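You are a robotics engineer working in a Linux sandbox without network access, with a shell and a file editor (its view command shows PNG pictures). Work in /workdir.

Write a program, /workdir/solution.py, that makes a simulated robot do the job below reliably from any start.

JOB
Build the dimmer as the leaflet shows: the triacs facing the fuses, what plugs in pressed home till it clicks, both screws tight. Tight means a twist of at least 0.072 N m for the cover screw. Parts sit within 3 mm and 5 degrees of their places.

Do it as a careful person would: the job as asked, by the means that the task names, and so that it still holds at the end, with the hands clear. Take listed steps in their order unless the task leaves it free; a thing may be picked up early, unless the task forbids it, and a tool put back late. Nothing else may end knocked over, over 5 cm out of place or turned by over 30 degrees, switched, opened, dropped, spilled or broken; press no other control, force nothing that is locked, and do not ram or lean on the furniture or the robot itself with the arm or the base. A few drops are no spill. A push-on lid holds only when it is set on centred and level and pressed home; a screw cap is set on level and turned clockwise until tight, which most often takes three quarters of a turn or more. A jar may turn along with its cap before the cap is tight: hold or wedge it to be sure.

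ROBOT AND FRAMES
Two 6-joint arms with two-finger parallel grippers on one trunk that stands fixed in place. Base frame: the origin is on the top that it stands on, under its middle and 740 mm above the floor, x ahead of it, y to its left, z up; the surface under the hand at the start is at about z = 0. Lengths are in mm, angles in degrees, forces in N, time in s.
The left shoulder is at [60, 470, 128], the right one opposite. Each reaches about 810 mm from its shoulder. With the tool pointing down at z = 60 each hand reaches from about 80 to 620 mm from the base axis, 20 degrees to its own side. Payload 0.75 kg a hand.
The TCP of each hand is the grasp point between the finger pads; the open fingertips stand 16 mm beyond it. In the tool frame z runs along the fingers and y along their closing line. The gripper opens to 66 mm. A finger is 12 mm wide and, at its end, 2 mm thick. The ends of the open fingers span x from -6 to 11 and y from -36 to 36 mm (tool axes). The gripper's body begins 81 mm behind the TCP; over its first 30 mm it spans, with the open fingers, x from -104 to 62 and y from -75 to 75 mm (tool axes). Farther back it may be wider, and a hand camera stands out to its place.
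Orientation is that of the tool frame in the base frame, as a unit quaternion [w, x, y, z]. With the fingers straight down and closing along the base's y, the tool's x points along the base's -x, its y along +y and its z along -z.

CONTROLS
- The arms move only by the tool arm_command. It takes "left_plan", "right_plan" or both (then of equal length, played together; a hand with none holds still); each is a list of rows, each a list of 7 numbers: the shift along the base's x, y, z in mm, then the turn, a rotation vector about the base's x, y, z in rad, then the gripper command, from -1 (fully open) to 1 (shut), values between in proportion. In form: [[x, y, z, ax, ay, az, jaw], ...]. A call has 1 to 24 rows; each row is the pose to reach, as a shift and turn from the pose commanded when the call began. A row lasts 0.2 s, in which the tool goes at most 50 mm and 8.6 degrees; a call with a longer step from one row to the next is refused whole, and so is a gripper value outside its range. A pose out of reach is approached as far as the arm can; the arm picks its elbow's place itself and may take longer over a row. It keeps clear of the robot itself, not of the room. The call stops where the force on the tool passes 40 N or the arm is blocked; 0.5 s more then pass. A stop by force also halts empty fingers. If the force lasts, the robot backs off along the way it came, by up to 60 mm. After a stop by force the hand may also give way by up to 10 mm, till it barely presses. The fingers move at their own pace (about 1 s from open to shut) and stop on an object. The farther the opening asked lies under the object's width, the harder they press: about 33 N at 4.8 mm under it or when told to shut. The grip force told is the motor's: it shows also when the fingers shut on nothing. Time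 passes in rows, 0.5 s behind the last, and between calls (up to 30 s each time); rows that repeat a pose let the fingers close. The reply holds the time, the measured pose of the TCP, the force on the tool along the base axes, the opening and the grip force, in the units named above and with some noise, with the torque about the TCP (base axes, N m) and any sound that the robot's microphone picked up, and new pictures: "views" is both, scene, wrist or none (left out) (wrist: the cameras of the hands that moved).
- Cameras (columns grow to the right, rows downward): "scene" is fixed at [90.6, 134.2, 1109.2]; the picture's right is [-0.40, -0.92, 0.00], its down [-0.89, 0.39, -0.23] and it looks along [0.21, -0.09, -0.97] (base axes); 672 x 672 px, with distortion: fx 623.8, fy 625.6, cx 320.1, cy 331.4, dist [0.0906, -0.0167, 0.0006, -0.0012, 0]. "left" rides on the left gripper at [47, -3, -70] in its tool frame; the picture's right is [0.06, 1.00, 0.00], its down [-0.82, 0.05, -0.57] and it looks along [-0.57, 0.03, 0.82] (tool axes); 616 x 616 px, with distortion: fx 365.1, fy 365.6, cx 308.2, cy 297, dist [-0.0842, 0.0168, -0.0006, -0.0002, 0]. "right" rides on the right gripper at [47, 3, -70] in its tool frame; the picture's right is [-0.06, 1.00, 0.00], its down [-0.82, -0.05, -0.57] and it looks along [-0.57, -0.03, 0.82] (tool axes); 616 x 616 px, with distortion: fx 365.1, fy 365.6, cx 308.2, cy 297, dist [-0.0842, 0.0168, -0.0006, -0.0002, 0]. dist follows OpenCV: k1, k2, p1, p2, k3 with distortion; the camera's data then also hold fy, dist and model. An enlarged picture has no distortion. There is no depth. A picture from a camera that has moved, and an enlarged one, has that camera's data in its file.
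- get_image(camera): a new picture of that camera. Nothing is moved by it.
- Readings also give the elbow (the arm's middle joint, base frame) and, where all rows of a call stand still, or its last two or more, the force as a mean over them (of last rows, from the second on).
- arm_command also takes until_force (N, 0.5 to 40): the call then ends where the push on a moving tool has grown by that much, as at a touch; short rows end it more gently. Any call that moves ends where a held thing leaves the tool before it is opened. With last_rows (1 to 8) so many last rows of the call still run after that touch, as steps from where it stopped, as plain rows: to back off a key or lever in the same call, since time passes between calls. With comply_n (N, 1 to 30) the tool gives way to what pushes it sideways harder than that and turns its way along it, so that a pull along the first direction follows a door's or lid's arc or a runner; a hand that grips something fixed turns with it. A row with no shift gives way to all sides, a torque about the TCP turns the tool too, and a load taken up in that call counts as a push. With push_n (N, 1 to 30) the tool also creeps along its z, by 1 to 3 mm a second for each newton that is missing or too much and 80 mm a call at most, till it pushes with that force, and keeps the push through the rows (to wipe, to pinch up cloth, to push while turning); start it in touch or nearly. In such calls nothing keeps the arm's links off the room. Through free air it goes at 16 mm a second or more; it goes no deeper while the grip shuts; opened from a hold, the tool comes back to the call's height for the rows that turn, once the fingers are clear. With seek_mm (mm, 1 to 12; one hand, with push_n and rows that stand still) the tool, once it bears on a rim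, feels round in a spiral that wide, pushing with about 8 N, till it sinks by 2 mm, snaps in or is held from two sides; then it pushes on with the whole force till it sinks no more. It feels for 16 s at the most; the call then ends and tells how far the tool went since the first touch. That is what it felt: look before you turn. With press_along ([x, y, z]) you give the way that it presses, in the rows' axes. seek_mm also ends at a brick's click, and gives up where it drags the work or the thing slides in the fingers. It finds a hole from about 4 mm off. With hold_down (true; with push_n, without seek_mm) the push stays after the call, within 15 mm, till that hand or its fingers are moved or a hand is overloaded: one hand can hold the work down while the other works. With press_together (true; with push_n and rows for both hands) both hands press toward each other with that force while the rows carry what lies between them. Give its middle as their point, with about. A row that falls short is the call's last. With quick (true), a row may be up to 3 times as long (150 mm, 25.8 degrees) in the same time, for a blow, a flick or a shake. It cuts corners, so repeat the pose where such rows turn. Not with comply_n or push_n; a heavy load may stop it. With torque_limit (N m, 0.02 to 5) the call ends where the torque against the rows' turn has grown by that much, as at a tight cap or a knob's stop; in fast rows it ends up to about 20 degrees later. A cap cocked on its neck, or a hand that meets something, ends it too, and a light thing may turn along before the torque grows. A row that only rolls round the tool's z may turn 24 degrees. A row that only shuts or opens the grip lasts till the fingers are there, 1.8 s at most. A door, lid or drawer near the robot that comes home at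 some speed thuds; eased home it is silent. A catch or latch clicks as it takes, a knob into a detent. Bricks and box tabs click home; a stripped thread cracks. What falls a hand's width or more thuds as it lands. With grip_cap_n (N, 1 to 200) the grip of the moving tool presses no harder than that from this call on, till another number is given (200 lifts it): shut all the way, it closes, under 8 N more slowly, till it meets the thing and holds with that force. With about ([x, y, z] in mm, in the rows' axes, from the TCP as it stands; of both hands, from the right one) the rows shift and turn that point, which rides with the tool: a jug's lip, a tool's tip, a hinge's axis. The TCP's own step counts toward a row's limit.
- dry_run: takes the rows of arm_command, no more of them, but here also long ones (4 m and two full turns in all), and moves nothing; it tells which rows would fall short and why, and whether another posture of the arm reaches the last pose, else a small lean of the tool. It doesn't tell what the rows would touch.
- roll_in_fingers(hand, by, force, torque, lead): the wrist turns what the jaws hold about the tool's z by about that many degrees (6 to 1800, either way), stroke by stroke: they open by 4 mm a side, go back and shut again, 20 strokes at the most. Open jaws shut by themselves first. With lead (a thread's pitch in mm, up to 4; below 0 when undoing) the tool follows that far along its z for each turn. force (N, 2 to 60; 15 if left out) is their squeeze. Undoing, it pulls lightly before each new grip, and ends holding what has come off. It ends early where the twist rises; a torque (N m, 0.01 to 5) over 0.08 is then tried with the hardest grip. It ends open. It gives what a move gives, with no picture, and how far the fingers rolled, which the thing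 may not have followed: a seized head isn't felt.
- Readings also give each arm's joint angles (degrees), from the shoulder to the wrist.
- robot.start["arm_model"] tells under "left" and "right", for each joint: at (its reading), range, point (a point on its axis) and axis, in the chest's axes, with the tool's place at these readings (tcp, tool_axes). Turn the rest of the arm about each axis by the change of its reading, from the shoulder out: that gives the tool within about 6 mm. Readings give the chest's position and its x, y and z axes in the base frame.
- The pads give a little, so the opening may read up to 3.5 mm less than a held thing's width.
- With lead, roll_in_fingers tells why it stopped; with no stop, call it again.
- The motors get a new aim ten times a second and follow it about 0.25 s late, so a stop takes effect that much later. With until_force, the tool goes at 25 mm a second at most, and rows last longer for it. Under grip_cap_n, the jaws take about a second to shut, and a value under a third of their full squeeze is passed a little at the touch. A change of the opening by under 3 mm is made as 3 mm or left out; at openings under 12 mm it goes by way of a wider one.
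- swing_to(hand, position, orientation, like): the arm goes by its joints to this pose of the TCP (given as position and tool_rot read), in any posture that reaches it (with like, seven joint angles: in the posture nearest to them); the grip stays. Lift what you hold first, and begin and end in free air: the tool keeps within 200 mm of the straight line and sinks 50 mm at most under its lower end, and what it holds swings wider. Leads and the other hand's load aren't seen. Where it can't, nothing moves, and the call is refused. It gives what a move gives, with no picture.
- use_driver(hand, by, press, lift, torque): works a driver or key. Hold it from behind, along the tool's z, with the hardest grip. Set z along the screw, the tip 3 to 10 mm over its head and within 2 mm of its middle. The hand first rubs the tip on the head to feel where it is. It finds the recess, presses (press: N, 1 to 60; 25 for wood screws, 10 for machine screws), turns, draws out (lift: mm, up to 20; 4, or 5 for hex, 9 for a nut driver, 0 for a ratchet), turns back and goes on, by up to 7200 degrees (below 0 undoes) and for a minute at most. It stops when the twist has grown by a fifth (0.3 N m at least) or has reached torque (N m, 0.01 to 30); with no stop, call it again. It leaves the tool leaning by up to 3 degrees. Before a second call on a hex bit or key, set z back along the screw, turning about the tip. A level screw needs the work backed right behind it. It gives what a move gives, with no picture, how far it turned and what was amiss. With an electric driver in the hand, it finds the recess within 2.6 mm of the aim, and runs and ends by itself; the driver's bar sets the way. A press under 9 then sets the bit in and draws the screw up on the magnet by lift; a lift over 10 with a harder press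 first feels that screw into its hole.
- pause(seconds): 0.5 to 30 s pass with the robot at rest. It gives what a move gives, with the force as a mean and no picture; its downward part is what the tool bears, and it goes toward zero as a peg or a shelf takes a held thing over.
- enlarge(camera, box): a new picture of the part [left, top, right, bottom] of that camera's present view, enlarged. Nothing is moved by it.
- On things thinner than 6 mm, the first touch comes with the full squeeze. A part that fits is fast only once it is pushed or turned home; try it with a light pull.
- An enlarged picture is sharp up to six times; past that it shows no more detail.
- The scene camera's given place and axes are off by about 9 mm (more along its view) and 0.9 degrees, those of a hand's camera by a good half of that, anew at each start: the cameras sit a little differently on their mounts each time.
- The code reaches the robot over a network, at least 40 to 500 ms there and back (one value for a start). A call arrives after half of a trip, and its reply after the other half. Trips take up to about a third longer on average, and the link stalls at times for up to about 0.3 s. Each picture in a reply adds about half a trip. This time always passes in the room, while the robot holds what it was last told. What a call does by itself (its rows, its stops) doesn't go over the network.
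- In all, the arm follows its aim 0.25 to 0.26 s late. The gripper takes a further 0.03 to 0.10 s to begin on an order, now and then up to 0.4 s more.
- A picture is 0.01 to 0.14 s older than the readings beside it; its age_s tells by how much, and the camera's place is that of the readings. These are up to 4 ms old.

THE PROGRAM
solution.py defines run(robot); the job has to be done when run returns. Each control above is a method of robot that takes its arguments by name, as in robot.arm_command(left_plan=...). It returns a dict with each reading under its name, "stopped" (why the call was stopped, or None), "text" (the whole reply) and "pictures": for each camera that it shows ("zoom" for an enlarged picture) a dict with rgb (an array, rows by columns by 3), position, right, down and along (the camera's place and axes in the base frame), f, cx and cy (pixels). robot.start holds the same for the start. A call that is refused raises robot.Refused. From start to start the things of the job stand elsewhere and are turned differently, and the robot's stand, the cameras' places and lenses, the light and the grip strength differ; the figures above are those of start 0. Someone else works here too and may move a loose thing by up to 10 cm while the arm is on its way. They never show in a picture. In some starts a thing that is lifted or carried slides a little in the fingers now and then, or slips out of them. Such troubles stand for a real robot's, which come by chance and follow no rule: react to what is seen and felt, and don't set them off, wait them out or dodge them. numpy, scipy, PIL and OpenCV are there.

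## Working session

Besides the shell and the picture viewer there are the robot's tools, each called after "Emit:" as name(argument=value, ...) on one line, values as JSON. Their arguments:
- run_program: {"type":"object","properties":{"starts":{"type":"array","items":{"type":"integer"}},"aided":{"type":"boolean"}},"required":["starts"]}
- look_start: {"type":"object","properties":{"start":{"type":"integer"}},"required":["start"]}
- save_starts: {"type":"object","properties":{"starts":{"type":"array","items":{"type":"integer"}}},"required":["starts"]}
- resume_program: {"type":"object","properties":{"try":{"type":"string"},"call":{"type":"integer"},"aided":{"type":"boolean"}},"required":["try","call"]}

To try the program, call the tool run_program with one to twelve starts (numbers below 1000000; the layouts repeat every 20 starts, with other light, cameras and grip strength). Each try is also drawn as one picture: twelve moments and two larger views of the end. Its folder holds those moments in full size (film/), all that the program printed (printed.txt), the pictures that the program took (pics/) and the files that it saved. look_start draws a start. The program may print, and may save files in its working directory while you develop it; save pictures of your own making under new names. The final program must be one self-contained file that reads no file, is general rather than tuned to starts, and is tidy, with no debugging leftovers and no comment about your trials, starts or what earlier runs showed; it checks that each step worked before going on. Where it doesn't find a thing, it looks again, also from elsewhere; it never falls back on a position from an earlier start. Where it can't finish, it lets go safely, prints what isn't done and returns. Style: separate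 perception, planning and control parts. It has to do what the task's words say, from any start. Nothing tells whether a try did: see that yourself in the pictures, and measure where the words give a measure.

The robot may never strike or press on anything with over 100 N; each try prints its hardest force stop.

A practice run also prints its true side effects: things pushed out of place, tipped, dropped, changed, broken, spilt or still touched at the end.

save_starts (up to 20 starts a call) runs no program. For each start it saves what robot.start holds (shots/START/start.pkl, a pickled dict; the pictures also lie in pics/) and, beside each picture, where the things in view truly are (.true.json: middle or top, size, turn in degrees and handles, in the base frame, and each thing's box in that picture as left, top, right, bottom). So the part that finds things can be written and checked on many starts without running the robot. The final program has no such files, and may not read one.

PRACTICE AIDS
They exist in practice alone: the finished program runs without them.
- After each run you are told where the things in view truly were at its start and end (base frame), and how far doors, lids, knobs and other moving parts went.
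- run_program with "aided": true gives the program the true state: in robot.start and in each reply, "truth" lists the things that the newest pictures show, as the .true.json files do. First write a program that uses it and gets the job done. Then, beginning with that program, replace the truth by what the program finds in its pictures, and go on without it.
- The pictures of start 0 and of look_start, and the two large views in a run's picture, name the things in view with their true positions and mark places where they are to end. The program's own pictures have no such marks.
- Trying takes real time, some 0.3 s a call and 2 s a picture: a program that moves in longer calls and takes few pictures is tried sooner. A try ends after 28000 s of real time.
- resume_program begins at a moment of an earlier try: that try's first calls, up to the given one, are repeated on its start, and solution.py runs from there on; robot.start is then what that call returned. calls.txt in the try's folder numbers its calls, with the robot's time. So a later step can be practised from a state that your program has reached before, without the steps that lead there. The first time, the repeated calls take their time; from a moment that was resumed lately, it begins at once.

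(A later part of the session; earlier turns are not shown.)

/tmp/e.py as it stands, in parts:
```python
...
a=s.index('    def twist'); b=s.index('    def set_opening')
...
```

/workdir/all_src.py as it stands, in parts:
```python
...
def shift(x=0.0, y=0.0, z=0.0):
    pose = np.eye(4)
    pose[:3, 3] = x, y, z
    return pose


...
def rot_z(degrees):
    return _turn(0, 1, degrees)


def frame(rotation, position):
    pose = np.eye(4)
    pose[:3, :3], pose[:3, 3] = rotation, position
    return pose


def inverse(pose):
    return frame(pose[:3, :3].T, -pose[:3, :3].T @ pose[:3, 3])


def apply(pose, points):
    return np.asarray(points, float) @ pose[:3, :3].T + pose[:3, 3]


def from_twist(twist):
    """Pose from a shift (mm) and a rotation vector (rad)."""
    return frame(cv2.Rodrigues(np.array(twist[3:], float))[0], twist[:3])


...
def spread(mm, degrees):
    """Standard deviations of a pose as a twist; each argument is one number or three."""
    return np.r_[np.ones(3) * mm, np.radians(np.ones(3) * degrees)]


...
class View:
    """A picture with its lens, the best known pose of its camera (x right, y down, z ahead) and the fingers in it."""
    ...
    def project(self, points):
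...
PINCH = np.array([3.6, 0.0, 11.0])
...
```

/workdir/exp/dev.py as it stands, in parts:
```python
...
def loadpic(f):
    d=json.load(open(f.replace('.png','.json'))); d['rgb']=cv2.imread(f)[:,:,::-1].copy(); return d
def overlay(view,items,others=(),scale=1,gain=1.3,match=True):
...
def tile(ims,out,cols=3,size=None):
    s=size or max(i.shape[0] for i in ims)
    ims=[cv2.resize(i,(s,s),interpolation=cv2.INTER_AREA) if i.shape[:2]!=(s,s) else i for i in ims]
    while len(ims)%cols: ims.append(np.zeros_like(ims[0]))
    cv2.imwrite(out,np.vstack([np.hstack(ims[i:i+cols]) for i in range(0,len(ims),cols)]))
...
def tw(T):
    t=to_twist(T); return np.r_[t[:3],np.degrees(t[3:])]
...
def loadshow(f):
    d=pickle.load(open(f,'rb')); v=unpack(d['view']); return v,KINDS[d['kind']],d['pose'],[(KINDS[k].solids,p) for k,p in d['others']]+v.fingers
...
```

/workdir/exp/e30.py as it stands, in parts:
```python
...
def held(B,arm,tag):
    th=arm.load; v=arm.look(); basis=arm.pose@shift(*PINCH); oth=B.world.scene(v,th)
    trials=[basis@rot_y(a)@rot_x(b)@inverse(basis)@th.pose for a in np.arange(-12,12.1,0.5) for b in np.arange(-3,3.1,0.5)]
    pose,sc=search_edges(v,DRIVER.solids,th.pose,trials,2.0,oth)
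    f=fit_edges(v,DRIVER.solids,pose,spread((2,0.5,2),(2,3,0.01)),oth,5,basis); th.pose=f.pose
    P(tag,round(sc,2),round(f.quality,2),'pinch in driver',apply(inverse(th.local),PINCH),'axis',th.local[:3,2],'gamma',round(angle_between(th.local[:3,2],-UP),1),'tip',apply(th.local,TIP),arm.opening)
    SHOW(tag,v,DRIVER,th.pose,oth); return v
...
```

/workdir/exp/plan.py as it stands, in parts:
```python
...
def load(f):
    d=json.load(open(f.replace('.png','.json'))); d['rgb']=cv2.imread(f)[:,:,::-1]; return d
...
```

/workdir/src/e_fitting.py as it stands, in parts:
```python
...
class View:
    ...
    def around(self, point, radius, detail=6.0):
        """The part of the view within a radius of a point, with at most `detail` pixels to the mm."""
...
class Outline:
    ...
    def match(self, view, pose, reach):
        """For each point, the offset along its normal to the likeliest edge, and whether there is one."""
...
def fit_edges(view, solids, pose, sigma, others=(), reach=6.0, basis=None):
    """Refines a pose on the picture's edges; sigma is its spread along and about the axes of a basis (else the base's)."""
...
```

View /tmp/a.png

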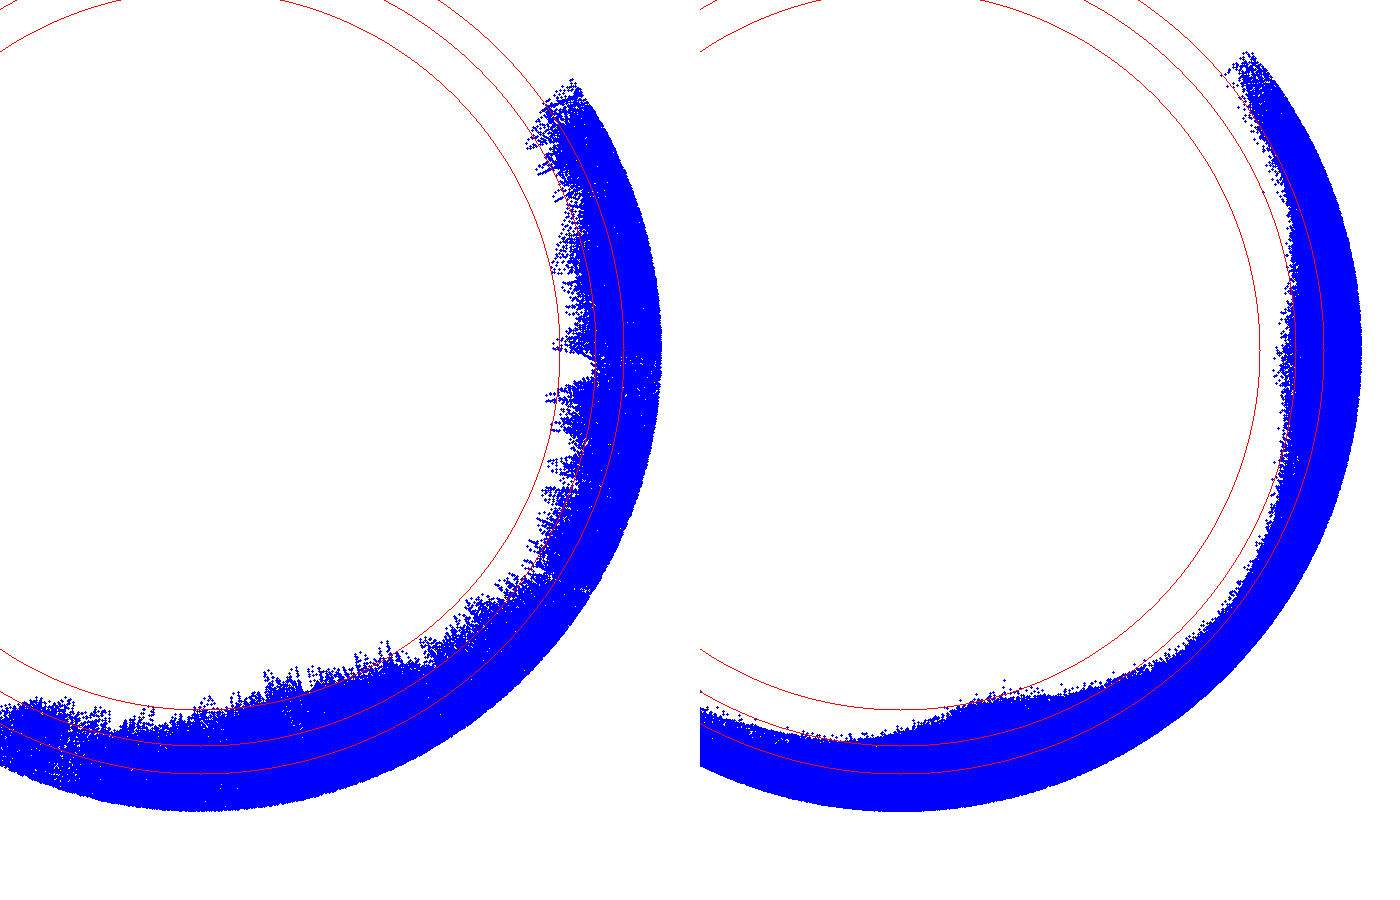

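```bash
cd /workdir && ls runs/052_start113/ runs/052_start113/pics | head -30; ./py - <<'EOF'
from dev import *
fs=sorted(glob.glob('runs/052_start113/pics/*left.png'))
ims=[cv2.imread('runs/052_start113/pics/000_scene.png')]
for f in fs[1:21]:
    d=json.load(open(f.replace('.png','.json'))); p=np.array(d['position']); a=np.array(d['along']); q=p-a*p[2]/a[2]
    if q[0]>450 and len(ims)<4: ims.append(cv2.imread(f)); print(f,q)
tile(ims,'/tmp/a.png',4,450)
EOF
```

```text
runs/052_start113/:
calls.txt
ck_51.pkl
film
film.png
log.txt
pics
printed.txt
show
solution.py

runs/052_start113/pics:
000_left.json
000_left.png
000_right.json
000_right.png
000_scene.json
000_scene.png
003_scene.json
003_scene.png
005_left.json
005_left.png
009_left.json
009_left.png
012_left.json
012_left.png
017_left.json
017_left.png
021_left.json
021_left.png
runs/052_start113/pics/043_left.png [462.4  521.29   0.  ]
runs/052_start113/pics/045_left.png [479.69 339.84   0.  ]
runs/052_start113/pics/058_left.png [452.06 164.68   0.  ]
```

View /tmp/a.png

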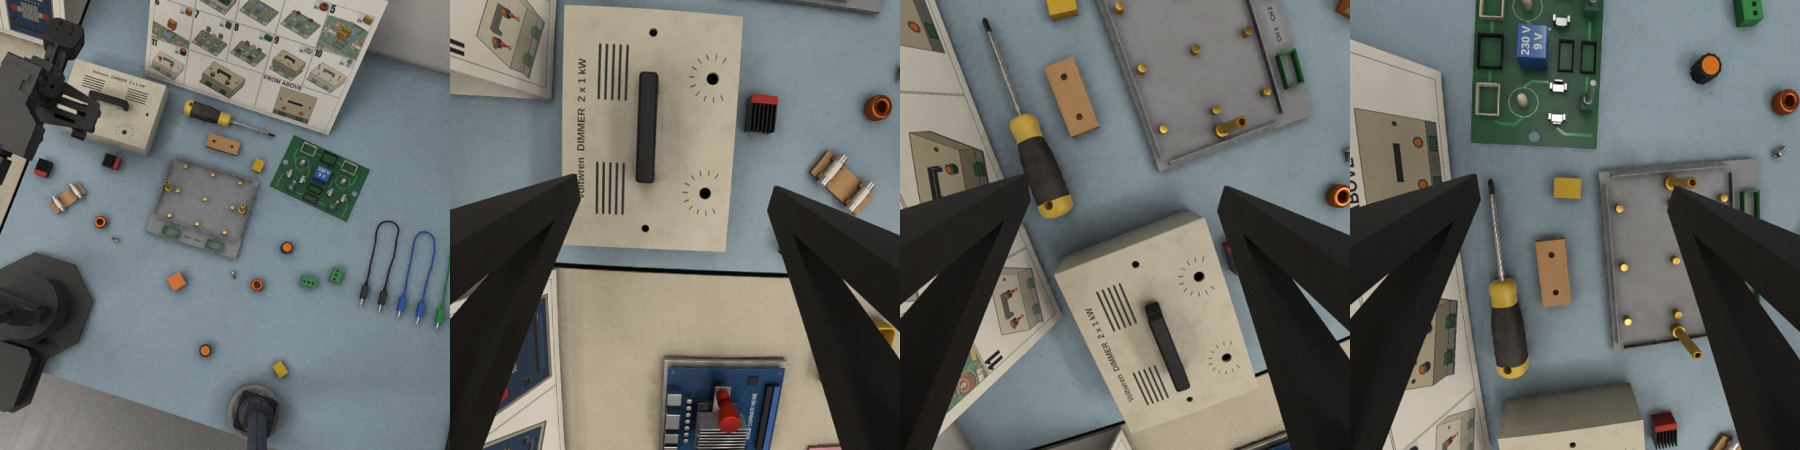

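```bash
cd /workdir && ./py - <<'EOF'
from dev import *
v=View(loadpic('runs/052_start113/pics/000_scene.png'))
s=672/450
from scipy.optimize import least_squares
px=np.array([(146,77),(333,134),(390,12),(152,0)])*s
def f(p):
    x,y1,y2,yaw,t,l1,l2=p
    T=shift(x,0,0)@rot_z(yaw); d=np.array([math.cos(math.radians(t)),0,math.sin(math.radians(t))])
    P=np.array([(0,y1,0),(0,y2,0),np.array((0,y2,0))+l1*d,np.array((0,y1,0))+l2*d])
    return (v.project(apply(T,P))-px).ravel()
r=least_squares(f,[600,400,0,0,30,200,100]); print(r.x,r.fun)
EOF
grep -n "def detect" -B2 -A48 src/f_finding.py
```

```text
[594.81 437.51  -0.38  -1.04  61.73 294.01 182.66] [ 1.46 -0.75  1.41  1.54 -1.32 -0.59 -1.05 -0.06]
248-
249-
250:def detect(sights, kind, usual=True):
251-    """Scores and poses of what may be further things of a kind, the likeliest spots first."""
252-    count = 1 if usual else None
253-    for colour, key_point, breadth in kind.keys[:count]:
254-        for spot, level, (view, others) in suspects(sights, colour, apply(kind.rests[0], key_point)[2], breadth)[:8]:
255-            score, pose = max((recognise(view, kind, moved(rest, level * UP), key_point, spot, others)
256-                               for rest in kind.rests[:count]), key=lambda pair: pair[0])
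257-            if score > 0.2:
258-                yield (score + 2 * evidence(sights, kind, pose)) / 3, pose
259-
260-
```

```bash
cd /workdir && grep -E "cand (fuse|screw) [0-9]" runs/052_start116/log.txt | sed -E 's/ +/ /g' | head -24; ./lg 052_start122 "lowered|carrier|twist |stroke| end |unwind" | awk '/STEP 2 /,/STEP 4 /' | cut -c1-150 | head -50
```

```text
[47|106] cand fuse 0.84 [186.63 447.32 5. ] 2 True
[47|106] cand fuse 0.83 [227.83 460.12 10.79] 2 False
[47|106] cand fuse 0.76 [229.86 459.98 5. ] 1 True
[47|106] cand fuse 0.52 [498.57 130.66 5. ] 1 True
[47|106] cand fuse 0.37 [498.98 -14.39 5. ] 1 True
[47|106] cand fuse 0.35 [ 486.7 -114.83 5. ] 1 True
[47|106] cand fuse 0.27 [419.55 -23.65 18.64] 1 False
[47|106] cand screw 0.92 [187.9 448.17 4.54] 2 True
[47|106] cand screw 0.76 [188.15 444.31 10.34] 2 False
[47|106] cand screw 0.71 [221.86 339.39 4.54] 1 False
[47|106] cand screw 0.68 [372.03 325.95 4.54] 0 False
[47|106] cand screw 0.46 [551.35 359.19 4.54] 0 False
[47|106] cand screw 0.25 [284.59 338.59 4.54] 0 True
[71|165] cand fuse 0.69 [185.77 449.78 5. ] 1 True
[71|165] cand fuse 0.42 [499.1 133.32 5. ] 1 True
[71|165] cand fuse 0.37 [ 487.1 -115.55 5. ] 1 True
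[71|165] cand fuse 0.36 [498.31 -22.33 5. ] 1 True
[71|165] cand fuse 0.69 [185.77 449.78 5. ] 1 True
[71|165] cand fuse 0.42 [499.1 133.32 5. ] 1 True
[71|165] cand fuse 0.37 [ 487.1 -115.55 5. ] 1 True
[71|165] cand fuse 0.36 [498.31 -22.33 5. ] 1 True
[153|386] cand fuse 0.38 [370.01 211.36 21.58] 1 True
[153|386] cand fuse 0.34 [370.19 116.42 21.61] 1 True
[153|386] cand fuse 0.16 [537.56 172.9 5. ] 1 False
[115|289] STEP 2 fit the fuse
[115|289] MOVE left fuse [221.8 442.76 10.82] cost 14 lean 0 23 True
[117|295] measure fuse 0.64 79 0.89 [-0.07 0.04 -0.4] [-1.54 1.06 -0.77]
[119|299] at grasp [-0.75 -0.11 -0.17 -0.13 -0.18 0.19] [-0.5 0. 3.8]
[120|300] gripped 8.7 9.6 29.8
[123|307] held fuse 0.57 79 [-0.5 -0.13 -0.33 -0. 0.08 -0.47] 8.7
[127|316] pressed 12 [-0.09 0.01 -0.44] [-1.17 1.1 16.06]
[128|318] arm_command heard: snap
[128|318] pressed 20 [0.09 -0.19 -0.66] [-0.42 0.29 22.06]
[131|323] CHECKPOINT 131
[131|323] STEP 3 fit the fuse
[131|323] MOVE left fuse [184.09 466.07 10.8] cost 54 lean 45 45 [60. 160. 5.]
[135|335] measure fuse 0.82 89 0.59 [-0.07 0.04 -1.14] [0.51 0.72 0.26]
[138|342] at grasp [-0.59 0.51 -0.49 0.1 -0.22 -0.2] [1. 1.3 3.6]
[139|343] gripped 15.6 9.6 29.6
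[139|343] TROUBLE 3 fit the fuse the fingers missed the fuse
[143|349] arm_command stops so far: 1|stopped in row 4 (left hand): the arm was blocked (hand on the robot's body); the commanded pose is now the meas
[144|353] arm_command stops so far: 1
[145|354] arm_command stops so far: 1
[145|354] MOVE left fuse [184.6 466.79 10.8] cost 84 lean 45 45 [60. 160. 5.]
[146|357] arm_command stops so far: 1
[147|360] arm_command stops so far: 1
[148|361] arm_command stops so far: 1
[148|361] measure fuse 0.83 90 0.57 [-0.08 0.05 0.34] [-0.22 0.31 0.2]
[149|364] arm_command stops so far: 1
[150|365] arm_command stops so far: 1
[150|365] at grasp [0.51 0.38 -0.38 -0.09 -0.23 -0.32] [1.2 1.1 4.]
[151|366] arm_command stops so far: 1
[151|366] gripped 15.8 9.6 29.8
[151|366] TROUBLE 3 fit the fuse the fingers missed the fuse
[152|368] arm_command stops so far: 1
[153|369] arm_command stops so far: 1
[154|371] arm_command stops so far: 1
[155|375] arm_command stops so far: 1
[156|376] arm_command stops so far: 1
[157|378] arm_command stops so far: 1
[158|379] arm_command stops so far: 1
[158|379] MOVE left fuse holder [202.36 453.49 0.01] cost 52 lean 0 0 [240.11 449.11 0.01]
[159|384] arm_command stops so far: 1
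[160|386] arm_command stops so far: 1
[161|387] arm_command stops so far: 1
[161|387] measure fuse holder 0.73 145 0.95 [-0.06 -0.08 -0.01] [1.71 0.52 1.55]
[162|390] arm_command stops so far: 1
[163|392] arm_command stops so far: 1
[164|395] arm_command stops so far: 1
[165|397] arm_command stops so far: 1
[165|397] at grasp [0.27 0.64 -0.3 -0.05 0.28 0.42] [0.6 -0.3 4.4]
[166|398] arm_command stops so far: 1
[166|398] gripped 28.9 30 29.4
[167|402] arm_command stops so far: 1
```

```bash
cd /workdir && sed -n 150,250p src/f_finding.py
```

```text
def seated(view, kind, expected, others):
    """The pose of a thing if a close view shows it to sit where it is expected, else None."""
    fit = track(view, kind, expected, others, 1.6, 0.0, spread((2, 2, 1), 2))
    P('  seated', round(fit.quality, 2), fit.pose[:3, 3] - expected[:3, 3], round(angle_between(fit.pose[:3, 2], expected[:3, 2]), 1)) #dev
    SHOW('seated', view, kind, fit.pose, others) #dev
    level = angle_between(fit.pose[:3, 2], expected[:3, 2]) < (2 if kind in LARGE else 6)
    return fit.pose if fit.quality > 0.4 and gap(fit.pose, expected)[0] < 3.5 and level else None


def recognise(view, kind, rest, key_point, spot, others):
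    """The likeliest pose of a thing that lies in a given way with its key colour at a spot, and its score."""
    step = max(1.5, kind.radius / 16)
    view = view.around(spot, 2 * kind.radius, 3.0 / step)
    upright = abs(rest[2, 2]) > 0.9
    period = 360 // kind.turns if upright and kind.turns else 1 if upright else 180 if kind.flips else 360
    rated = []
    for yaw in range(0, period, 30):
        poses = [moved(pose, (spot - apply(pose, key_point)) * (1, 1, 0))
                 for pose in swung([rest], (yaw - 10, yaw, yaw + 10))]
        trials = [trial for pose in poses for trial in slides(pose, np.eye(3), 3 * step, step)]
        pose, score = search_edges(view, kind.solids, poses[1], trials, 2.2, others)
        rated.append((score * coverage(view, kind, pose, others), pose))
    best = (0.0, rest)
    for score, pose in sorted(rated, key=lambda pair: -pair[0])[:3]:
        if score > 0.1:
            fit = track_either(view, kind, pose, others, 2 * step)
            best = max(best, (math.sqrt(fit.quality) * coverage(view, kind, fit.pose, others), fit.pose),
                       key=lambda pair: pair[0])
    return best


def creases(view, kind, pose, others):
    """The length (mm) of the edges within a thing's outline that a close view shows, less that of those it lacks."""
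    scale = view.scale(pose[:3, 3])
    outline = Outline(view, kind.solids, pose, others, 0.4 * scale, 4000, 0.0)
    if not len(outline.points):
        return 0.0
    pixels, normals = outline.seen(view, pose)
    beside = view.rays([pixels - 0.65 * scale * normals, pixels + 0.65 * scale * normals])
    inner = (cast(view.pose[:3, 3], beside, [(kind.solids, pose), *others])[3].reshape(2, -1) == 0).all(0)
    profiles = sample(view.tones(0.7), pixels + np.linspace(-0.6, 0.6, 13)[:, None, None] * scale * normals)
    total = 0.0
    for edge in np.unique(outline.edges[inner]):
        along = inner & (outline.edges == edge)
        if along.sum() > 7:
            steps = np.linalg.norm(np.median(profiles[3:, along] - profiles[:-3, along], axis=1), axis=1)
            strength = steps[1:-1][(steps[1:-1] >= steps[:-2]) & (steps[1:-1] >= steps[2:])].max(initial=0.0)
            total += 0.4 * along.sum() * np.clip(strength / 0.035 - 1.0, -1.0, 1.0)
    return total


def rate_twins(view, kind, pose, others):
    """Measures a resting thing in a close view as each of its look-alike poses; gives their scores and poses."""
    view = view.around(pose[:3, 3], kind.radius + 3, 9.0)
    fits = [fit_edges(view, kind.solids, pose @ twin, spread((3, 3, 2), (0.5, 0.5, 5)), others, 9.0) for twin in kind.twins]
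    return np.array([creases(view, kind, fit.pose, others) + 40 * fit.quality for fit in fits]), fits


def strange_spots(view, others, colour, height, breadth):
    """Where a colour shows that the known things don't account for: clearness, point, and the level under it."""
    eye, (rays, clearness) = view.pose[:3, 3], colour_spots(view, colour, breadth)
    depth, behind, shiny, owner = cast(eye, rays, others)
    strange = ~((owner >= 0) & (shows(behind, colour) | shiny)) & (rays[:, 2] < -0.5)
    for ray, distance, clear, index in zip(rays[strange], depth[strange], clearness[strange], owner[strange]):
        ground = max(eye[2] + distance * ray[2], 0.0)
        flat = index >= 0 and any(others[index][0] is kind.solids for kind in FLAT)
        for level in () if ground > 70 else (0.0, ground) if flat else (0.0,):
            spot = eye + ray * (level + height - eye[2]) / ray[2]
            if (((spot[:2] > WORK_AREA[0]) & (spot[:2] < WORK_AREA[1])).all()
                    and all(norm(spot[:2] - middle) > radius for middle, radius in FEET)):
                yield clear * -ray[2], spot, level


def suspects(sights, colour, height, breadth):
    """Spots at which several views agree on a strange colour, the clearest first, each with its best view.

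    Each sight is a balanced view with the things known to be in it.
    """
    spots = [(*spot, sight) for sight in sights for spot in strange_spots(*sight, colour, height, breadth)]
    groups = []
    for clear, spot, level, sight in sorted(spots, key=lambda entry: -entry[0]):
        near = [group for group in groups if norm(group[1] - spot) < 0.4 * breadth + 2 and abs(group[2] - level) < 2]
        if near:
            near[0][0].setdefault(id(sight), clear)
        else:
            groups.append(({id(sight): clear}, spot, level, sight))
    return [group[1:] for group in sorted(groups, key=lambda group: -sum(sorted(group[0].values())[-3:]))]


def evidence(sights, kind, pose):
    """How well the views that should show a thing at a pose do show it (0 to 1)."""
    scores, weights = [], []
    for view, others in sights:
        share = exposure(view, kind, pose, others)
        if share > 0.3:
            scores.append(coverage(view, kind, pose, others))
            weights.append(share ** 2 * view.scale(pose[:3, 3]))
    return np.dot(scores, weights) / (sum(weights) + 0.05)


def detect(sights, kind, usual=True):
```

```bash
cd /workdir && sed -n '132,147p' runs/052_start122/calls.txt | cut -c1-260; grep -h "blocked" runs/05*/log.txt | cut -c1-400 | head; grep -h "^\[14[0-4]|" runs/052_start122/log.txt | cut -c1-330 | head -20
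```

```text
132 327.5 s arm_command
133 330.8 s arm_command
134 334.2 s arm_command
135 334.9 s arm_command
136 337.6 s arm_command
137 340.1 s arm_command
138 341.5 s arm_command
139 342.6 s arm_command
140 343.8 s arm_command
141 344.9 s arm_command
142 347.3 s arm_command
143 348.8 s arm_command
144 352.8 s arm_command
145 353.6 s arm_command
146 357.4 s arm_command
147 360.4 s arm_command
[143|349] arm_command stops so far: 1|stopped in row 4 (left hand): the arm was blocked (hand on the robot's body); the commanded pose is now the measured one
[143|349] arm_command stops so far: 1|stopped in row 4 (left hand): the arm was blocked (hand on the robot's body); the commanded pose is now the measured one
[144|353] arm_command stops so far: 1
```

```bash
cd /workdir && ./lg 052_start122 "lowered|carrier|twist |stroke| end |unwind|stops so far: 1$" | awk '/STEP 6 /,/STEP 8 /' | cut -c1-150 | head -90
```

```text
[227|528] STEP 6 fit the capacitor
[227|528] MOVE left capacitor [193.88 224.53 5.5] cost 16 lean 45 45 [60. 160. 10.]
[230|538] measure capacitor 0.65 76 0.93 [-0.12 -0.03 -0.09] [2.07 0.68 0.34]
[231|538] twins [56.28 46.44]
[234|546] at grasp [0.83 -0.33 -0.43 -0.01 0.09 -0.3] [-3. 3.5 8.3]
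[235|547] gripped 24.9 26 30.3
[239|558] held capacitor 0.81 79 [-3.11 0.39 5.49 -0.52 -4.06 -0.51] 24.9
[243|565] MOVE left capacitor [60. 160. 10.] cost 11 lean 10 10 True
[245|570] measure capacitor 0.15 14 0.2 [0. 0. -0.53] [-1.24 0.55 0.02]
[245|570] TROUBLE 6 fit the capacitor the capacitor is not where it was
[252|583] MOVE left capacitor [178.98 47.07 5.5] cost 11 lean 45 45 [140. 40. 10.]
[255|594] measure capacitor 0.86 101 0.93 [0.02 -0.17 -0.99] [0.5 -0.3 -1.06]
[256|594] twins [58.64 21.28]
[259|601] at grasp [-0.08 0.72 -0.61 0.15 -0.2 -0.32] [0.8 0. 3.2]
[260|602] gripped 24.9 26 30.5
[264|613] held capacitor 0.82 83 [-2.38 0.58 6.41 0.01 -3.97 -0.12] 24.9
[268|620] MOVE left capacitor [140. 40. 10.] cost 11 lean 10 10 True
[270|626] measure capacitor 0.41 41 0.77 [-0.03 -0.08 0.57] [-12.09 5.6 -0.38]
[271|626] twins [-5.04 -35.95]
[271|626] MOVE left capacitor [127.91 45.6 10.] cost 11 lean 10 10 True
[273|630] measure capacitor 0.33 32 0.58 [-0. -0. 0.36] [-7.61 3.66 -0.]
[273|630] MOVE left capacitor [120.3 49.26 10.] cost 11 lean 10 10 True
[275|633] measure capacitor 0.31 28 0.8 [0.02 -0.02 -0.39] [5.39 -3. 0.01]
[275|633] MOVE left capacitor [125.69 46.26 10.] cost 11 lean 10 10 True
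[277|637] measure capacitor 0.3 29 0.57 [0. -0.01 0.35] [-5.72 3.19 0.]
[277|637] TROUBLE 6 fit the capacitor the capacitor is not where it was
[284|648] MOVE left capacitor [54.15 173.64 5.5] cost 12 lean 45 45 [40. 160. 10.]
[287|658] measure capacitor 0.64 75 0.93 [0. -0.11 -0.33] [-0.03 -0.67 -0.66]
[288|658] twins [18.03 15.]
[290|662] at grasp [-0.82 0.25 0.37 -0.31 0.08 -0.15] [0.1 -1.1 2.3]
[291|663] gripped 24.9 26 30.1
[295|674] held capacitor 0.83 85 [-1.53 0.56 4.7 -0.29 -4.29 0.61] 24.9
[300|685] MOVE left capacitor [40. 160. 10.] cost 11 lean 10 10 True
[303|694] measure capacitor 0.36 32 0.84 [0.03 -0.06 3.68] [5.34 -5.11 -0.36]
[304|694] twins [-12.15 -36.]
[304|694] MOVE left capacitor [45.34 154.89 10.] cost 11 lean 10 10 True
[307|703] measure capacitor 0.34 34 0.59 [0.01 -0. 0.48] [6.84 -12.46 -0.]
[307|703] MOVE left capacitor [52.18 142.43 10.] cost 11 lean 10 10 True
[309|707] measure capacitor 0.33 32 0.57 [0.02 -0.01 -0.12] [0.79 -1.21 -0.]
[311|712] at grasp [0.32 -0.51 1.23 -0.05 -0.29 -0.15] [0.1 1.9 1.1]
[312|713] gripped 24.9 26 30.0
[315|720] held capacitor 0.62 63 [-5.52 0.97 4. 0.67 -0.92 -0.73] 24.9
[320|731] pressed 12 [0.13 -0.2 -0.55] [0.24 -0.47 15.74]
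[321|733] pressed 20 [-0.07 -0.4 -0.95] [-0.05 -0.37 20.95]
[322|735] pressed 26 [-0.07 -0.4 -1.15] [-0.7 0.39 26.37]
[331|754] pressed 16 [-0.93 0.62 -3.37] [1.72 -2.95 16.74]
[332|756] pressed 24 [-0.91 0.61 -3.55] [1.6 -1.82 23.67]
[333|757] pressed 30 [-0.94 0.61 -3.77] [-0.56 -0.23 27.63]
[334|759] pressed 36 [-1.01 0.61 -3.85] [3.12 -3.8 34.92]
[336|763] TROUBLE 6 fit the capacitor the capacitor does not click
[343|772] MOVE left capacitor [343.5 171.08 26.6] cost 25 lean 10 10 True
[346|780] measure capacitor 0.37 34 0.97 [-0.01 -0. -0.1] [-2.41 -0.56 0.24]
[347|780] twins [-1.32 -29.71]
[350|787] at grasp [-0.71 -1.13 -0.13 -0.14 -0.13 0.11] [1.3 -0.2 2.7]
[351|789] gripped 24.9 26 29.9
[354|794] held capacitor 0.5 55 [-0.37 -0.57 1.44 -0.38 -4.59 -0.14] 24.9
[358|803] pressed 12 [-0.01 -0.09 -0.11] [-0.17 -0.11 17.25]
[359|804] pressed 20 [-0.42 -0.3 -1.01] [-1.88 0.63 21.7]
[360|806] pressed 26 [-1.94 -0.2 -4.38] [0.1 -2.15 21.56]
[369|825] pressed 16 [-1.05 0.67 -3.7] [0.21 -0.9 13.26]
[370|827] pressed 24 [-0.98 0.79 -3.82] [1.16 -1.86 20.97]
[371|829] pressed 30 [-0.99 0.79 -4.02] [0.85 -0.92 26.61]
[372|831] pressed 36 [-0.99 0.69 -4.12] [3.84 -3.35 35.56]
[374|834] TROUBLE 6 fit the capacitor the capacitor does not click
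[381|843] MOVE left capacitor [343.17 172.55 26.6] cost 25 lean 10 10 True
[383|848] measure capacitor 0.57 38 0.99 [0.01 -0. 0.44] [-8.83 -3.63 -1.5]
[384|848] twins [54.19 -7.73]
[384|848] MOVE left capacitor [334.34 168.91 26.6] cost 13 lean 0 0 [60. 160. 10.]
[387|856] measure capacitor 0.42 32 0.95 [0.12 0. -0.14] [1.2 0.68 -1.2]
[390|863] at grasp [1.53 5.04 -3.86 -0.27 -0.36 -0.45] [1.3 -0.4 8.8]
[391|864] gripped 9.9 11 30.5
[395|873] held capacitor 0.84 84 [1.2 -0.16 -1.81 -0.01 -8.8 -0.35] 9.9
[400|883] MOVE left capacitor [60. 160. 10.] cost 11 lean 10 10 True
[403|890] measure capacitor 0.7 57 0.88 [-0.06 -0.01 -0.43] [0.44 0.35 -2.]
[404|890] twins [48.24 -10.65]
[406|894] at grasp [-0.59 1.42 -1.04 0.08 0.15 -0.14] [-0.2 -2.1 3.4]
[407|896] gripped 24.9 26 30.0
[411|904] held capacitor 0.71 82 [0.14 -0.23 0. 0.17 -0.81 -0.35] 24.9
[416|916] pressed 12 [0.05 0.52 -0.91] [-1.23 0.96 14.16]
[419|921] CHECKPOINT 419
[419|921] STEP 7 fit the capacitor
[419|921] MOVE left capacitor [130.05 44.04 5.51] cost 10 lean 40 50 [120. 60. 10.]
[421|926] measure capacitor 0.74 68 0.9 [-0.03 -0.09 -0.85] [-0.84 1.62 -0.37]
[422|926] twins [78.49 27.55]
[424|931] at grasp [0.43 0.19 -1.13 0.2 0.06 0.06] [1.3 -1.8 2.2]
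[425|932] gripped 24.9 26 29.9
[429|942] held capacitor 0.55 79 [-0.45 -0.32 0.54 0.07 -2.14 -0.1] 24.9
[433|950] MOVE left capacitor [120. 60. 10.] cost 14 lean 0 0 True
[437|961] measure capacitor 0.91 80 0.92 [0.04 -0.02 -0.07] [0.06 0.26 -1.87]
[438|961] twins [66.25 28.88]
```

```bash
cd /workdir && cat exp/show.py; ./py exp/show.py 052_start122 380 4 c 0239 0245 0264 0270 0295 0303 0315 0429; sed -n '/^def track_held/,/^def /p' src/f_finding.py
```

```text
# ./py exp/show.py RUN size cols [c] pattern...   (c: crop round the thing)
from dev import *
run,size,cols=sys.argv[1],int(sys.argv[2]),int(sys.argv[3]); pats=sys.argv[4:]; crop='c' in pats; raw='r' in pats; ims=[]
for p in pats:
    for f in sorted(glob.glob(glob.glob(f'/workdir/runs/{run}*')[0]+f'/show/*{p}*.pkl')) if len(p)>1 else ():
        v,k,pose,oth=loadshow(f)
        if crop: v=v.around(pose[:3,3],k.radius+10,20)
        im=overlay(v,[] if raw else [(k.solids,pose)],oth,size/v.size.max()); im=cv2.copyMakeBorder(im,0,max(0,size-im.shape[0]),0,max(0,size-im.shape[1]),0)[:size,:size].copy()
        cv2.putText(im,os.path.basename(f)[:-4],(4,16),0,0.5,(0,255,255),1); ims.append(im)
tile(ims,'/tmp/a.png',cols,size); print(len(ims))
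9
def track_held(view, kind, guess, others, basis):
    """Measures a thing between the fingers, whose pads lie at a basis; it takes clear signs to believe that it slid."""
    view = view.around(guess[:3, 3], kind.radius + 12)

    def refit(slips, width, sigma, reach):
        pose, _ = search_edges(view, kind.solids, guess, [basis @ slip @ inverse(basis) @ guess for slip in slips], width, others)
        return fit_edges(view, kind.solids, pose, sigma, others, reach, basis)

    firm = spread((0.6, 0.3, 0.6), (1.0, 1.5, 1.0))
    if kind is SCREW:
        best = refit([shift(x / 4, y / 4) for x, y in itertools.product(range(-12, 13), range(-2, 3))], 1.5, firm, 3)
    else:
        best = fit_edges(view, kind.solids, guess, firm, others, 6, basis)
        for step in (1.0, 3.0) if best.quality < 0.7 else ():
            slips = [shift(x, 0, z) @ rot_y(angle * min(3.0, 60 / kind.radius))
                     for x, z, angle in itertools.product(np.arange(-4, 5) * step, repeat=3)]
            fit = refit(slips, max(1.5, 0.7 * step * view.scale(guess[:3, 3])), spread((1.5, 0.4, 1.5), (1.5, 5, 1.5)), 4 + 2 * step)
            if fit.quality > best.quality + 0.14 and fit.count > best.count:
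                best = fit
    if kind is DRIVER:
        rocking = itertools.product(np.arange(-6, 6.1, 0.3), repeat=2)
        trials = [best.pose @ turned(np.eye(4), rot_y(a) @ rot_x(b), 88 * UP) for a, b in rocking]
        pose, _ = search_edges(view, kind.solids, best.pose, trials, 1.5, others)
        best = fit_edges(view, kind.solids, pose, spread(1.5, 3), others, 3, basis)
    elif kind.turns == 0:
        best.pose = frame(aligning(guess[:3, 2], best.pose[:3, 2])[:3, :3] @ guess[:3, :3], best.pose[:3, 3])
    return best


def seated(view, kind, expected, others):
```

View /tmp/a.png

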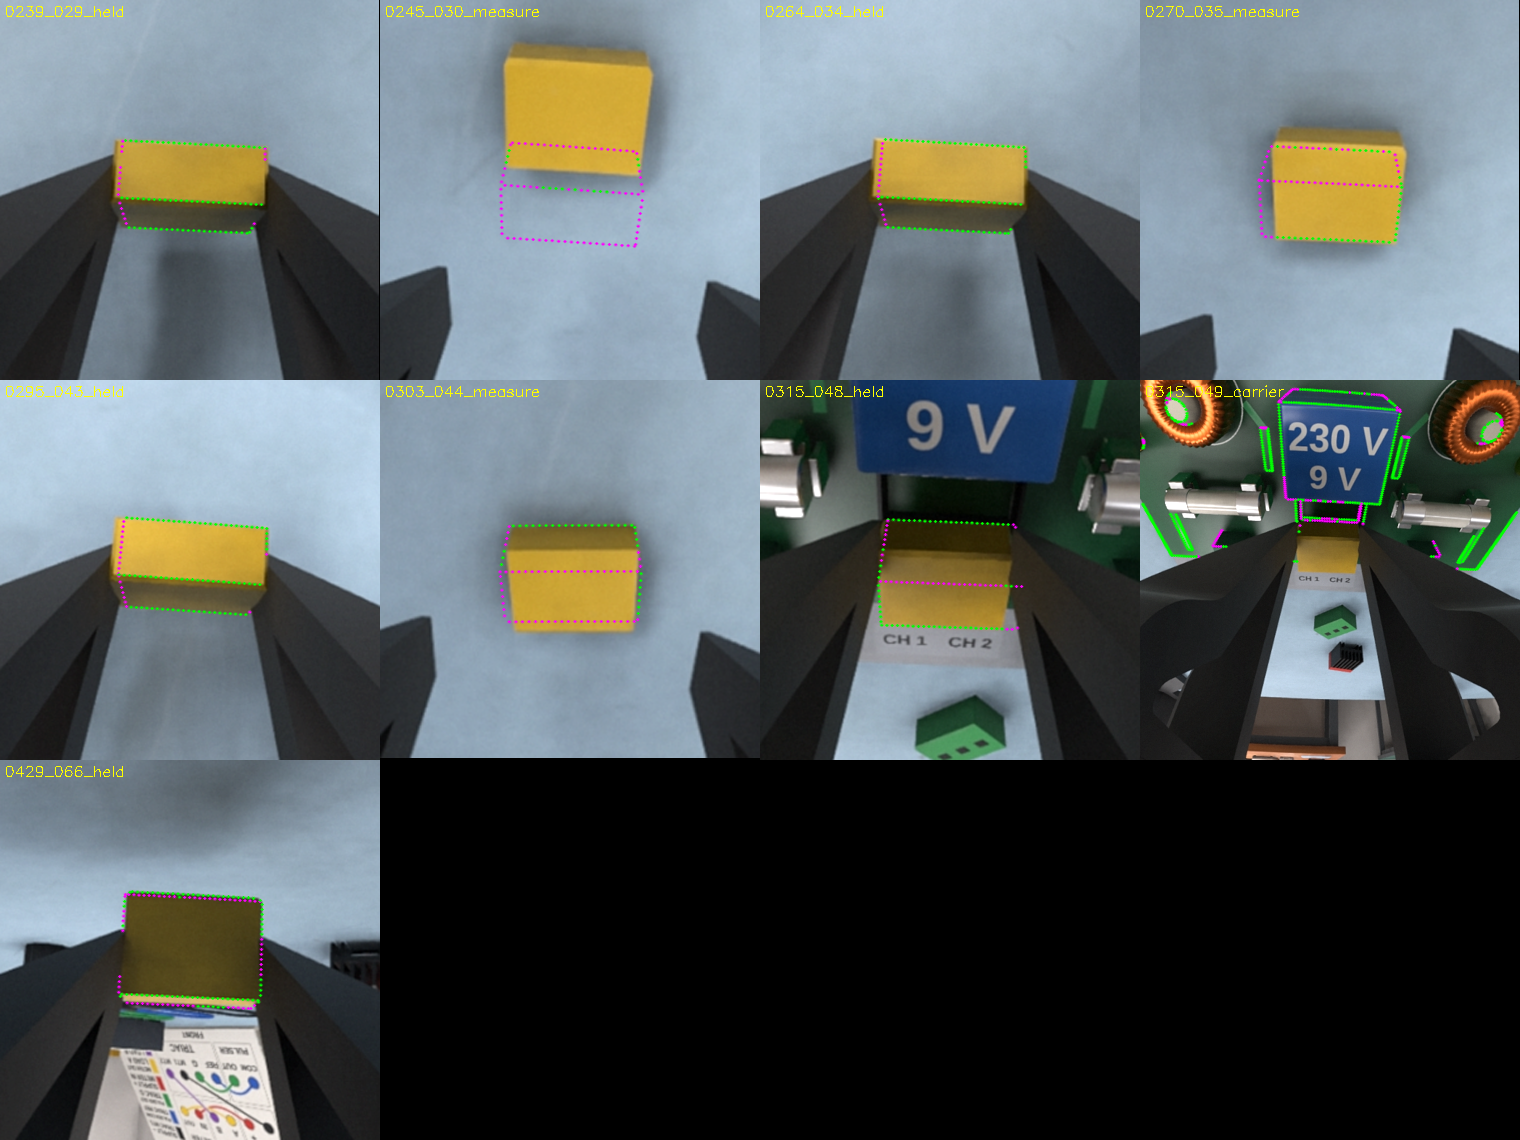

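```bash
cd /workdir && sed -n '/^def spread/,$p' src/e_fitting.py | head -120; sed -n '/^class Outline/,/^def /p' src/e_fitting.py
```

```text
class Outline:
    """Points on the visible edges of a shape, each with the colour step that is expected across it."""

    def __init__(self, view, solids, pose, others=(), spacing=4.0, limit=900, faintest=0.2):
        edges, eye = solids.edges, apply(inverse(pose), view.pose[:3, 3])
        sight = eye - (edges[:, :3] + edges[:, 3:6]) / 2
        front_a, front_b = (edges[:, 6:9] * sight).sum(1) > 0, (edges[:, 9:12] * sight).sum(1) > 0
        edges = edges[(front_a != front_b) | (front_a & (edges[:, 12] > 0))]
        ends = view.project(apply(pose, edges[:, :6].reshape(-1, 2, 3)))
        lengths = np.minimum(np.linalg.norm(ends[:, 1] - ends[:, 0], axis=1), 1500.0)
        totals = np.r_[0.0, np.cumsum(lengths)]
        marks = np.arange(spacing / 2, totals[-1], max(spacing, totals[-1] / (4 * limit)))
        which = np.searchsorted(totals, marks, side="right") - 1
        share = ((marks - totals[which]) / lengths[which])[:, None]
        self.edges, self.ways = which, edges[which, 3:6] - edges[which, :3]
        self.points = edges[which, :3] + share * self.ways
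        self.ways /= np.linalg.norm(self.ways, axis=1, keepdims=True)
        self.steps, self.shiny = np.zeros_like(self.points), np.zeros(len(self.points), bool)
        self._keep(view.contains(view.project(apply(pose, self.points)), 4))
        if len(self.points):
            self._expect(view, solids, pose, others, faintest)
        if len(self.points) > limit:
            self._keep(np.linspace(0, len(self.points) - 1, limit).astype(int))

    def _keep(self, which):
        self.points, self.edges, self.ways = self.points[which], self.edges[which], self.ways[which]
        self.steps, self.shiny = self.steps[which], self.shiny[which]

    def _expect(self, view, solids, pose, others, faintest):
        pixels, normals = self.seen(view, pose)
        rays = view.rays(np.vstack([pixels - 0.7 * normals, pixels + 0.7 * normals]))
        depth, colour, shiny, owner = cast(view.pose[:3, 3], rays, [(solids, pose), *others])
        depth, colour, owner = depth.reshape(2, -1), tone(colour).reshape(2, -1, 3), owner.reshape(2, -1)
        distance = np.linalg.norm(apply(pose, self.points) - view.pose[:3, 3], axis=1)
        slack = 0.6 + 3.0 * distance / view.focal[0]
        open_to, own = depth > distance - slack, (owner == 0) & (np.abs(depth - distance) < slack + 2.5)
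        visible = own.any(0) & open_to.any(0) & (open_to | own).all(0)
        self.steps, shiny = colour[1] - colour[0], shiny.reshape(2, -1)
        self.shiny, size = shiny.any(0), np.linalg.norm(self.steps, axis=1)
        self._keep(visible & ((shiny[0] != shiny[1]) | (size >= faintest)))

    def seen(self, view, pose):
        """Pixel positions of the points and the edges' normals in the picture."""
        pixels = view.project(apply(pose, self.points))
        along = view.project(apply(pose, self.points + 0.1 * self.ways)) - pixels
        along /= np.linalg.norm(along, axis=1, keepdims=True) + 1e-12
        return pixels, along[:, ::-1] * (-1, 1)

    def agreement(self, changes):
        """How far measured colour changes (points along the last axis but one) go the expected way."""
        size = np.linalg.norm(self.steps, axis=1) + 1e-9
        along, power = (changes * (self.steps / size[:, None])).sum(-1), (changes ** 2).sum(-1)
        across = np.sqrt(np.maximum(power - along ** 2, 0.0))
        warming = (changes @ WARMTH) * np.clip(8 * (self.steps @ WARMTH), -2.0, 2.0)
        return np.where(self.shiny, 0.4 * np.sqrt(power) + warming, (along - 0.5 * across) / np.clip(size, 0.4, 1.0))

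    def scores(self, view, poses, width):
        """Rates trial poses by the colour steps found within `width` pixels of the edges."""
        _, normals = self.seen(view, poses[len(poses) // 2])
        pixels = view.project(np.einsum("kij,nj->kni", poses[:, :3, :3], self.points) + poses[:, None, :3, 3])
        image = view.tones(max(0.7, round(0.6 * width, 1)))
        changes = sample(image, pixels + width * normals) - sample(image, pixels - width * normals)
        return np.clip(self.agreement(changes), 0.0, 0.6).mean(1) / 0.6

    def match(self, view, pose, reach):
        """For each point, the offset along its normal to the likeliest edge, and whether there is one."""
        pixels, normals = self.seen(view, pose)
        offsets = np.arange(-reach - 1.5, reach + 1.51, 0.5)
        image, tangents = view.smoothed(0.7), normals[:, ::-1] * (1, -1)
        line = pixels + offsets[:, None, None] * normals
        profile = sum(sample(image, line + t * tangents) for t in (-1.2, 0.0, 1.2)) / 3
        strength = self.agreement((profile[4:] - profile[:-4]) / (0.5 * (profile.min(0) + profile.max(0)) + 18.0))
        offsets, middle = offsets[3:-3], strength[1:-1]
        peaks = (middle >= strength[:-2]) & (middle > strength[2:]) & (middle > 0.09)
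        merit = np.where(peaks, np.minimum(middle, 0.7) * np.exp(-0.5 * (offsets[:, None] / (0.7 * reach)) ** 2), 0.0)
        best, column = merit.argmax(0), np.arange(len(pixels))
        before, at, after = strength[best, column], middle[best, column], strength[best + 2, column]
        fraction = np.clip(0.5 * (after - before) / np.maximum(2 * at - before - after, 1e-6), -0.5, 0.5)
        return pixels, normals, offsets[best] + 0.5 * fraction, merit.max(0) > 0


class Fit:
    """A measured pose: `quality` is the share of edge points found, `information` its inverse covariance."""

    def __init__(self, pose, quality=0.0, count=0, information=None):
        self.pose, self.quality, self.count, self.information = pose, quality, count, information


def fit_edges(view, solids, pose, sigma, others=(), reach=6.0, basis=None):
```

```bash
cd /workdir && sed -n '/^def fit_edges/,$p' src/e_fitting.py; cat > /tmp/t6.py <<'EOF'
from dev import *
import re
# all held measurements of a run: guess rebuilt from the log
def helds(run):
    d=glob.glob(f'/workdir/runs/{run}')[0]
    for l in open(d+'/log.txt'):
        m=re.match(r'\[(\d+)\|\d+\]   held (.*) ([\d.]+) (\d+) \[(.*)\] ([\d.-]+)',l)
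        if m:
            f=glob.glob(d+'/show/%04d_*held.pkl'%int(m[1]))[0]; v,k,pose,oth=loadshow(f)
            basis=v.fingers[0][1]@shift(*PINCH); t=np.array(m[5].split(),float); t[3:]=np.radians(t[3:])
            guess=inverse(basis@from_twist(t)@inverse(basis))@pose
            yield int(m[1]),v,k,guess,oth,basis,pose
if __name__=='__main__':
  ims=[]
  for n,v,k,g,oth,b,pose in helds('052_start122'):
    if n in (239,264,295,429,395):
        w=v.around(g[:3,3],k.radius+12)
        fit=fit_edges(w,k.solids,g,spread((0.6,0.3,0.6),(1,1.5,1)),oth,6,b)
        print(n,fit.quality,fit.count,tw(inverse(b)@fit.pose@inverse(g)@b),tw(inverse(b)@g))
        z=v.around(g[:3,3],k.radius+6,20); ims+=[overlay(z,[(k.solids,p)],oth,380/z.size.max()) for p in (g,fit.pose)]
  tile(ims,'/tmp/a.png',4,380)
EOF
cp /tmp/t6.py exp/t_held.py; ./py /tmp/t6.py
```

```text
def fit_edges(view, solids, pose, sigma, others=(), reach=6.0, basis=None):
    """Refines a pose on the picture's edges; sigma is its spread along and about the axes of a basis (else the base's)."""
    prior, within = pose, inverse(shift(*pose[:3, 3]) if basis is None else basis) @ pose
    axes = np.kron(np.eye(2), within[:3, :3])
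    axes[:3, 3:] = np.cross(within[:3, 3], within[:3, :3].T).T
    stiffness = axes.T @ np.diag(1 / np.asarray(sigma) ** 2) @ axes
    nudges = [from_twist(row) for row in np.diag([0.01] * 3 + [1e-4] * 3)]
    result = Fit(pose)
    for stage in (reach, max(2.5, reach / 2), 2.0):
        outline = Outline(view, solids, pose, others)
        if len(outline.points) < 8:
            return Fit(pose)
        for _ in range(2):
            pixels, normals, offsets, found = outline.match(view, pose, stage)
            slopes = np.stack([((view.project(apply(pose @ nudge, outline.points)) - pixels) * normals).sum(1)
                               for nudge in nudges], 1) / ([0.01] * 3 + [1e-4] * 3)
            pull = stiffness @ to_twist(inverse(pose) @ prior)
            trust = min(1.0, 60.0 / max(found.sum(), 1)) / math.hypot(0.5, 0.2 * view.scale(pose[:3, 3])) ** 2
            step = np.zeros(6)
            for width in np.linspace(stage, max(0.6, stage / 4), 6):
                weights = trust * found / (1 + ((offsets - slopes @ step) / width) ** 2) ** 2
                information = slopes.T @ (slopes * weights[:, None])
                step = np.linalg.solve(information + stiffness, slopes.T @ (weights * offsets) + pull)
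            pose = pose @ from_twist(step)
            good = found & (np.abs(offsets - slopes @ step) < 1.2)
            result = Fit(pose, good.mean(), int(good.sum()), information)
    return result


def search_edges(view, solids, pose, trials, width, others=()):
    """The best of some trial poses near a pose, judged by the edges that show at that pose."""
    outline = Outline(view, solids, pose, others, limit=300)
    if len(outline.points) < 8:
        return pose, 0.0
    trials = np.array(trials)
    scores = np.concatenate([outline.scores(view, part, width)
                             for part in np.array_split(trials, 1 + len(trials) // 1500)])
    return trials[scores.argmax()], float(scores.max())


def slides(pose, axes, reach, step):
    """Trial poses on a square grid along two directions."""
    ticks = np.arange(-round(reach / step), round(reach / step) + 1) * step
    return [moved(pose, a * axes[0] + b * axes[1]) for a in ticks for b in ticks]

239 0.6052631578947368 69 [ 0.01 -0.1   0.32  0.25 -2.9  -0.09] [  -0.72   -0.03    4.49 -100.88  100.79  -41.08]
264 0.5470085470085471 64 [ 1.01  0.01  0.74  0.37 -2.71 -0.05] [  -0.39   -0.02    3.21 -101.14  100.81  -41.2 ]
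295 0.6293103448275862 73 [ 0.93 -0.25  0.53 -0.55 -3.26  0.4 ] [   0.36   -0.01    3.55 -101.24  100.66  -41.33]
395 0.65 65 [-0.69 -0.22 -0.53 -0.06 -0.84 -0.4 ] [  -2.78   -0.03    3.95 -179.41   -0.4     0.31]
429 0.5594405594405595 80 [-0.44 -0.33  0.52  0.07 -2.16 -0.1 ] [  1.54  -0.01   5.09 -97.34 -97.35  45.48]
```

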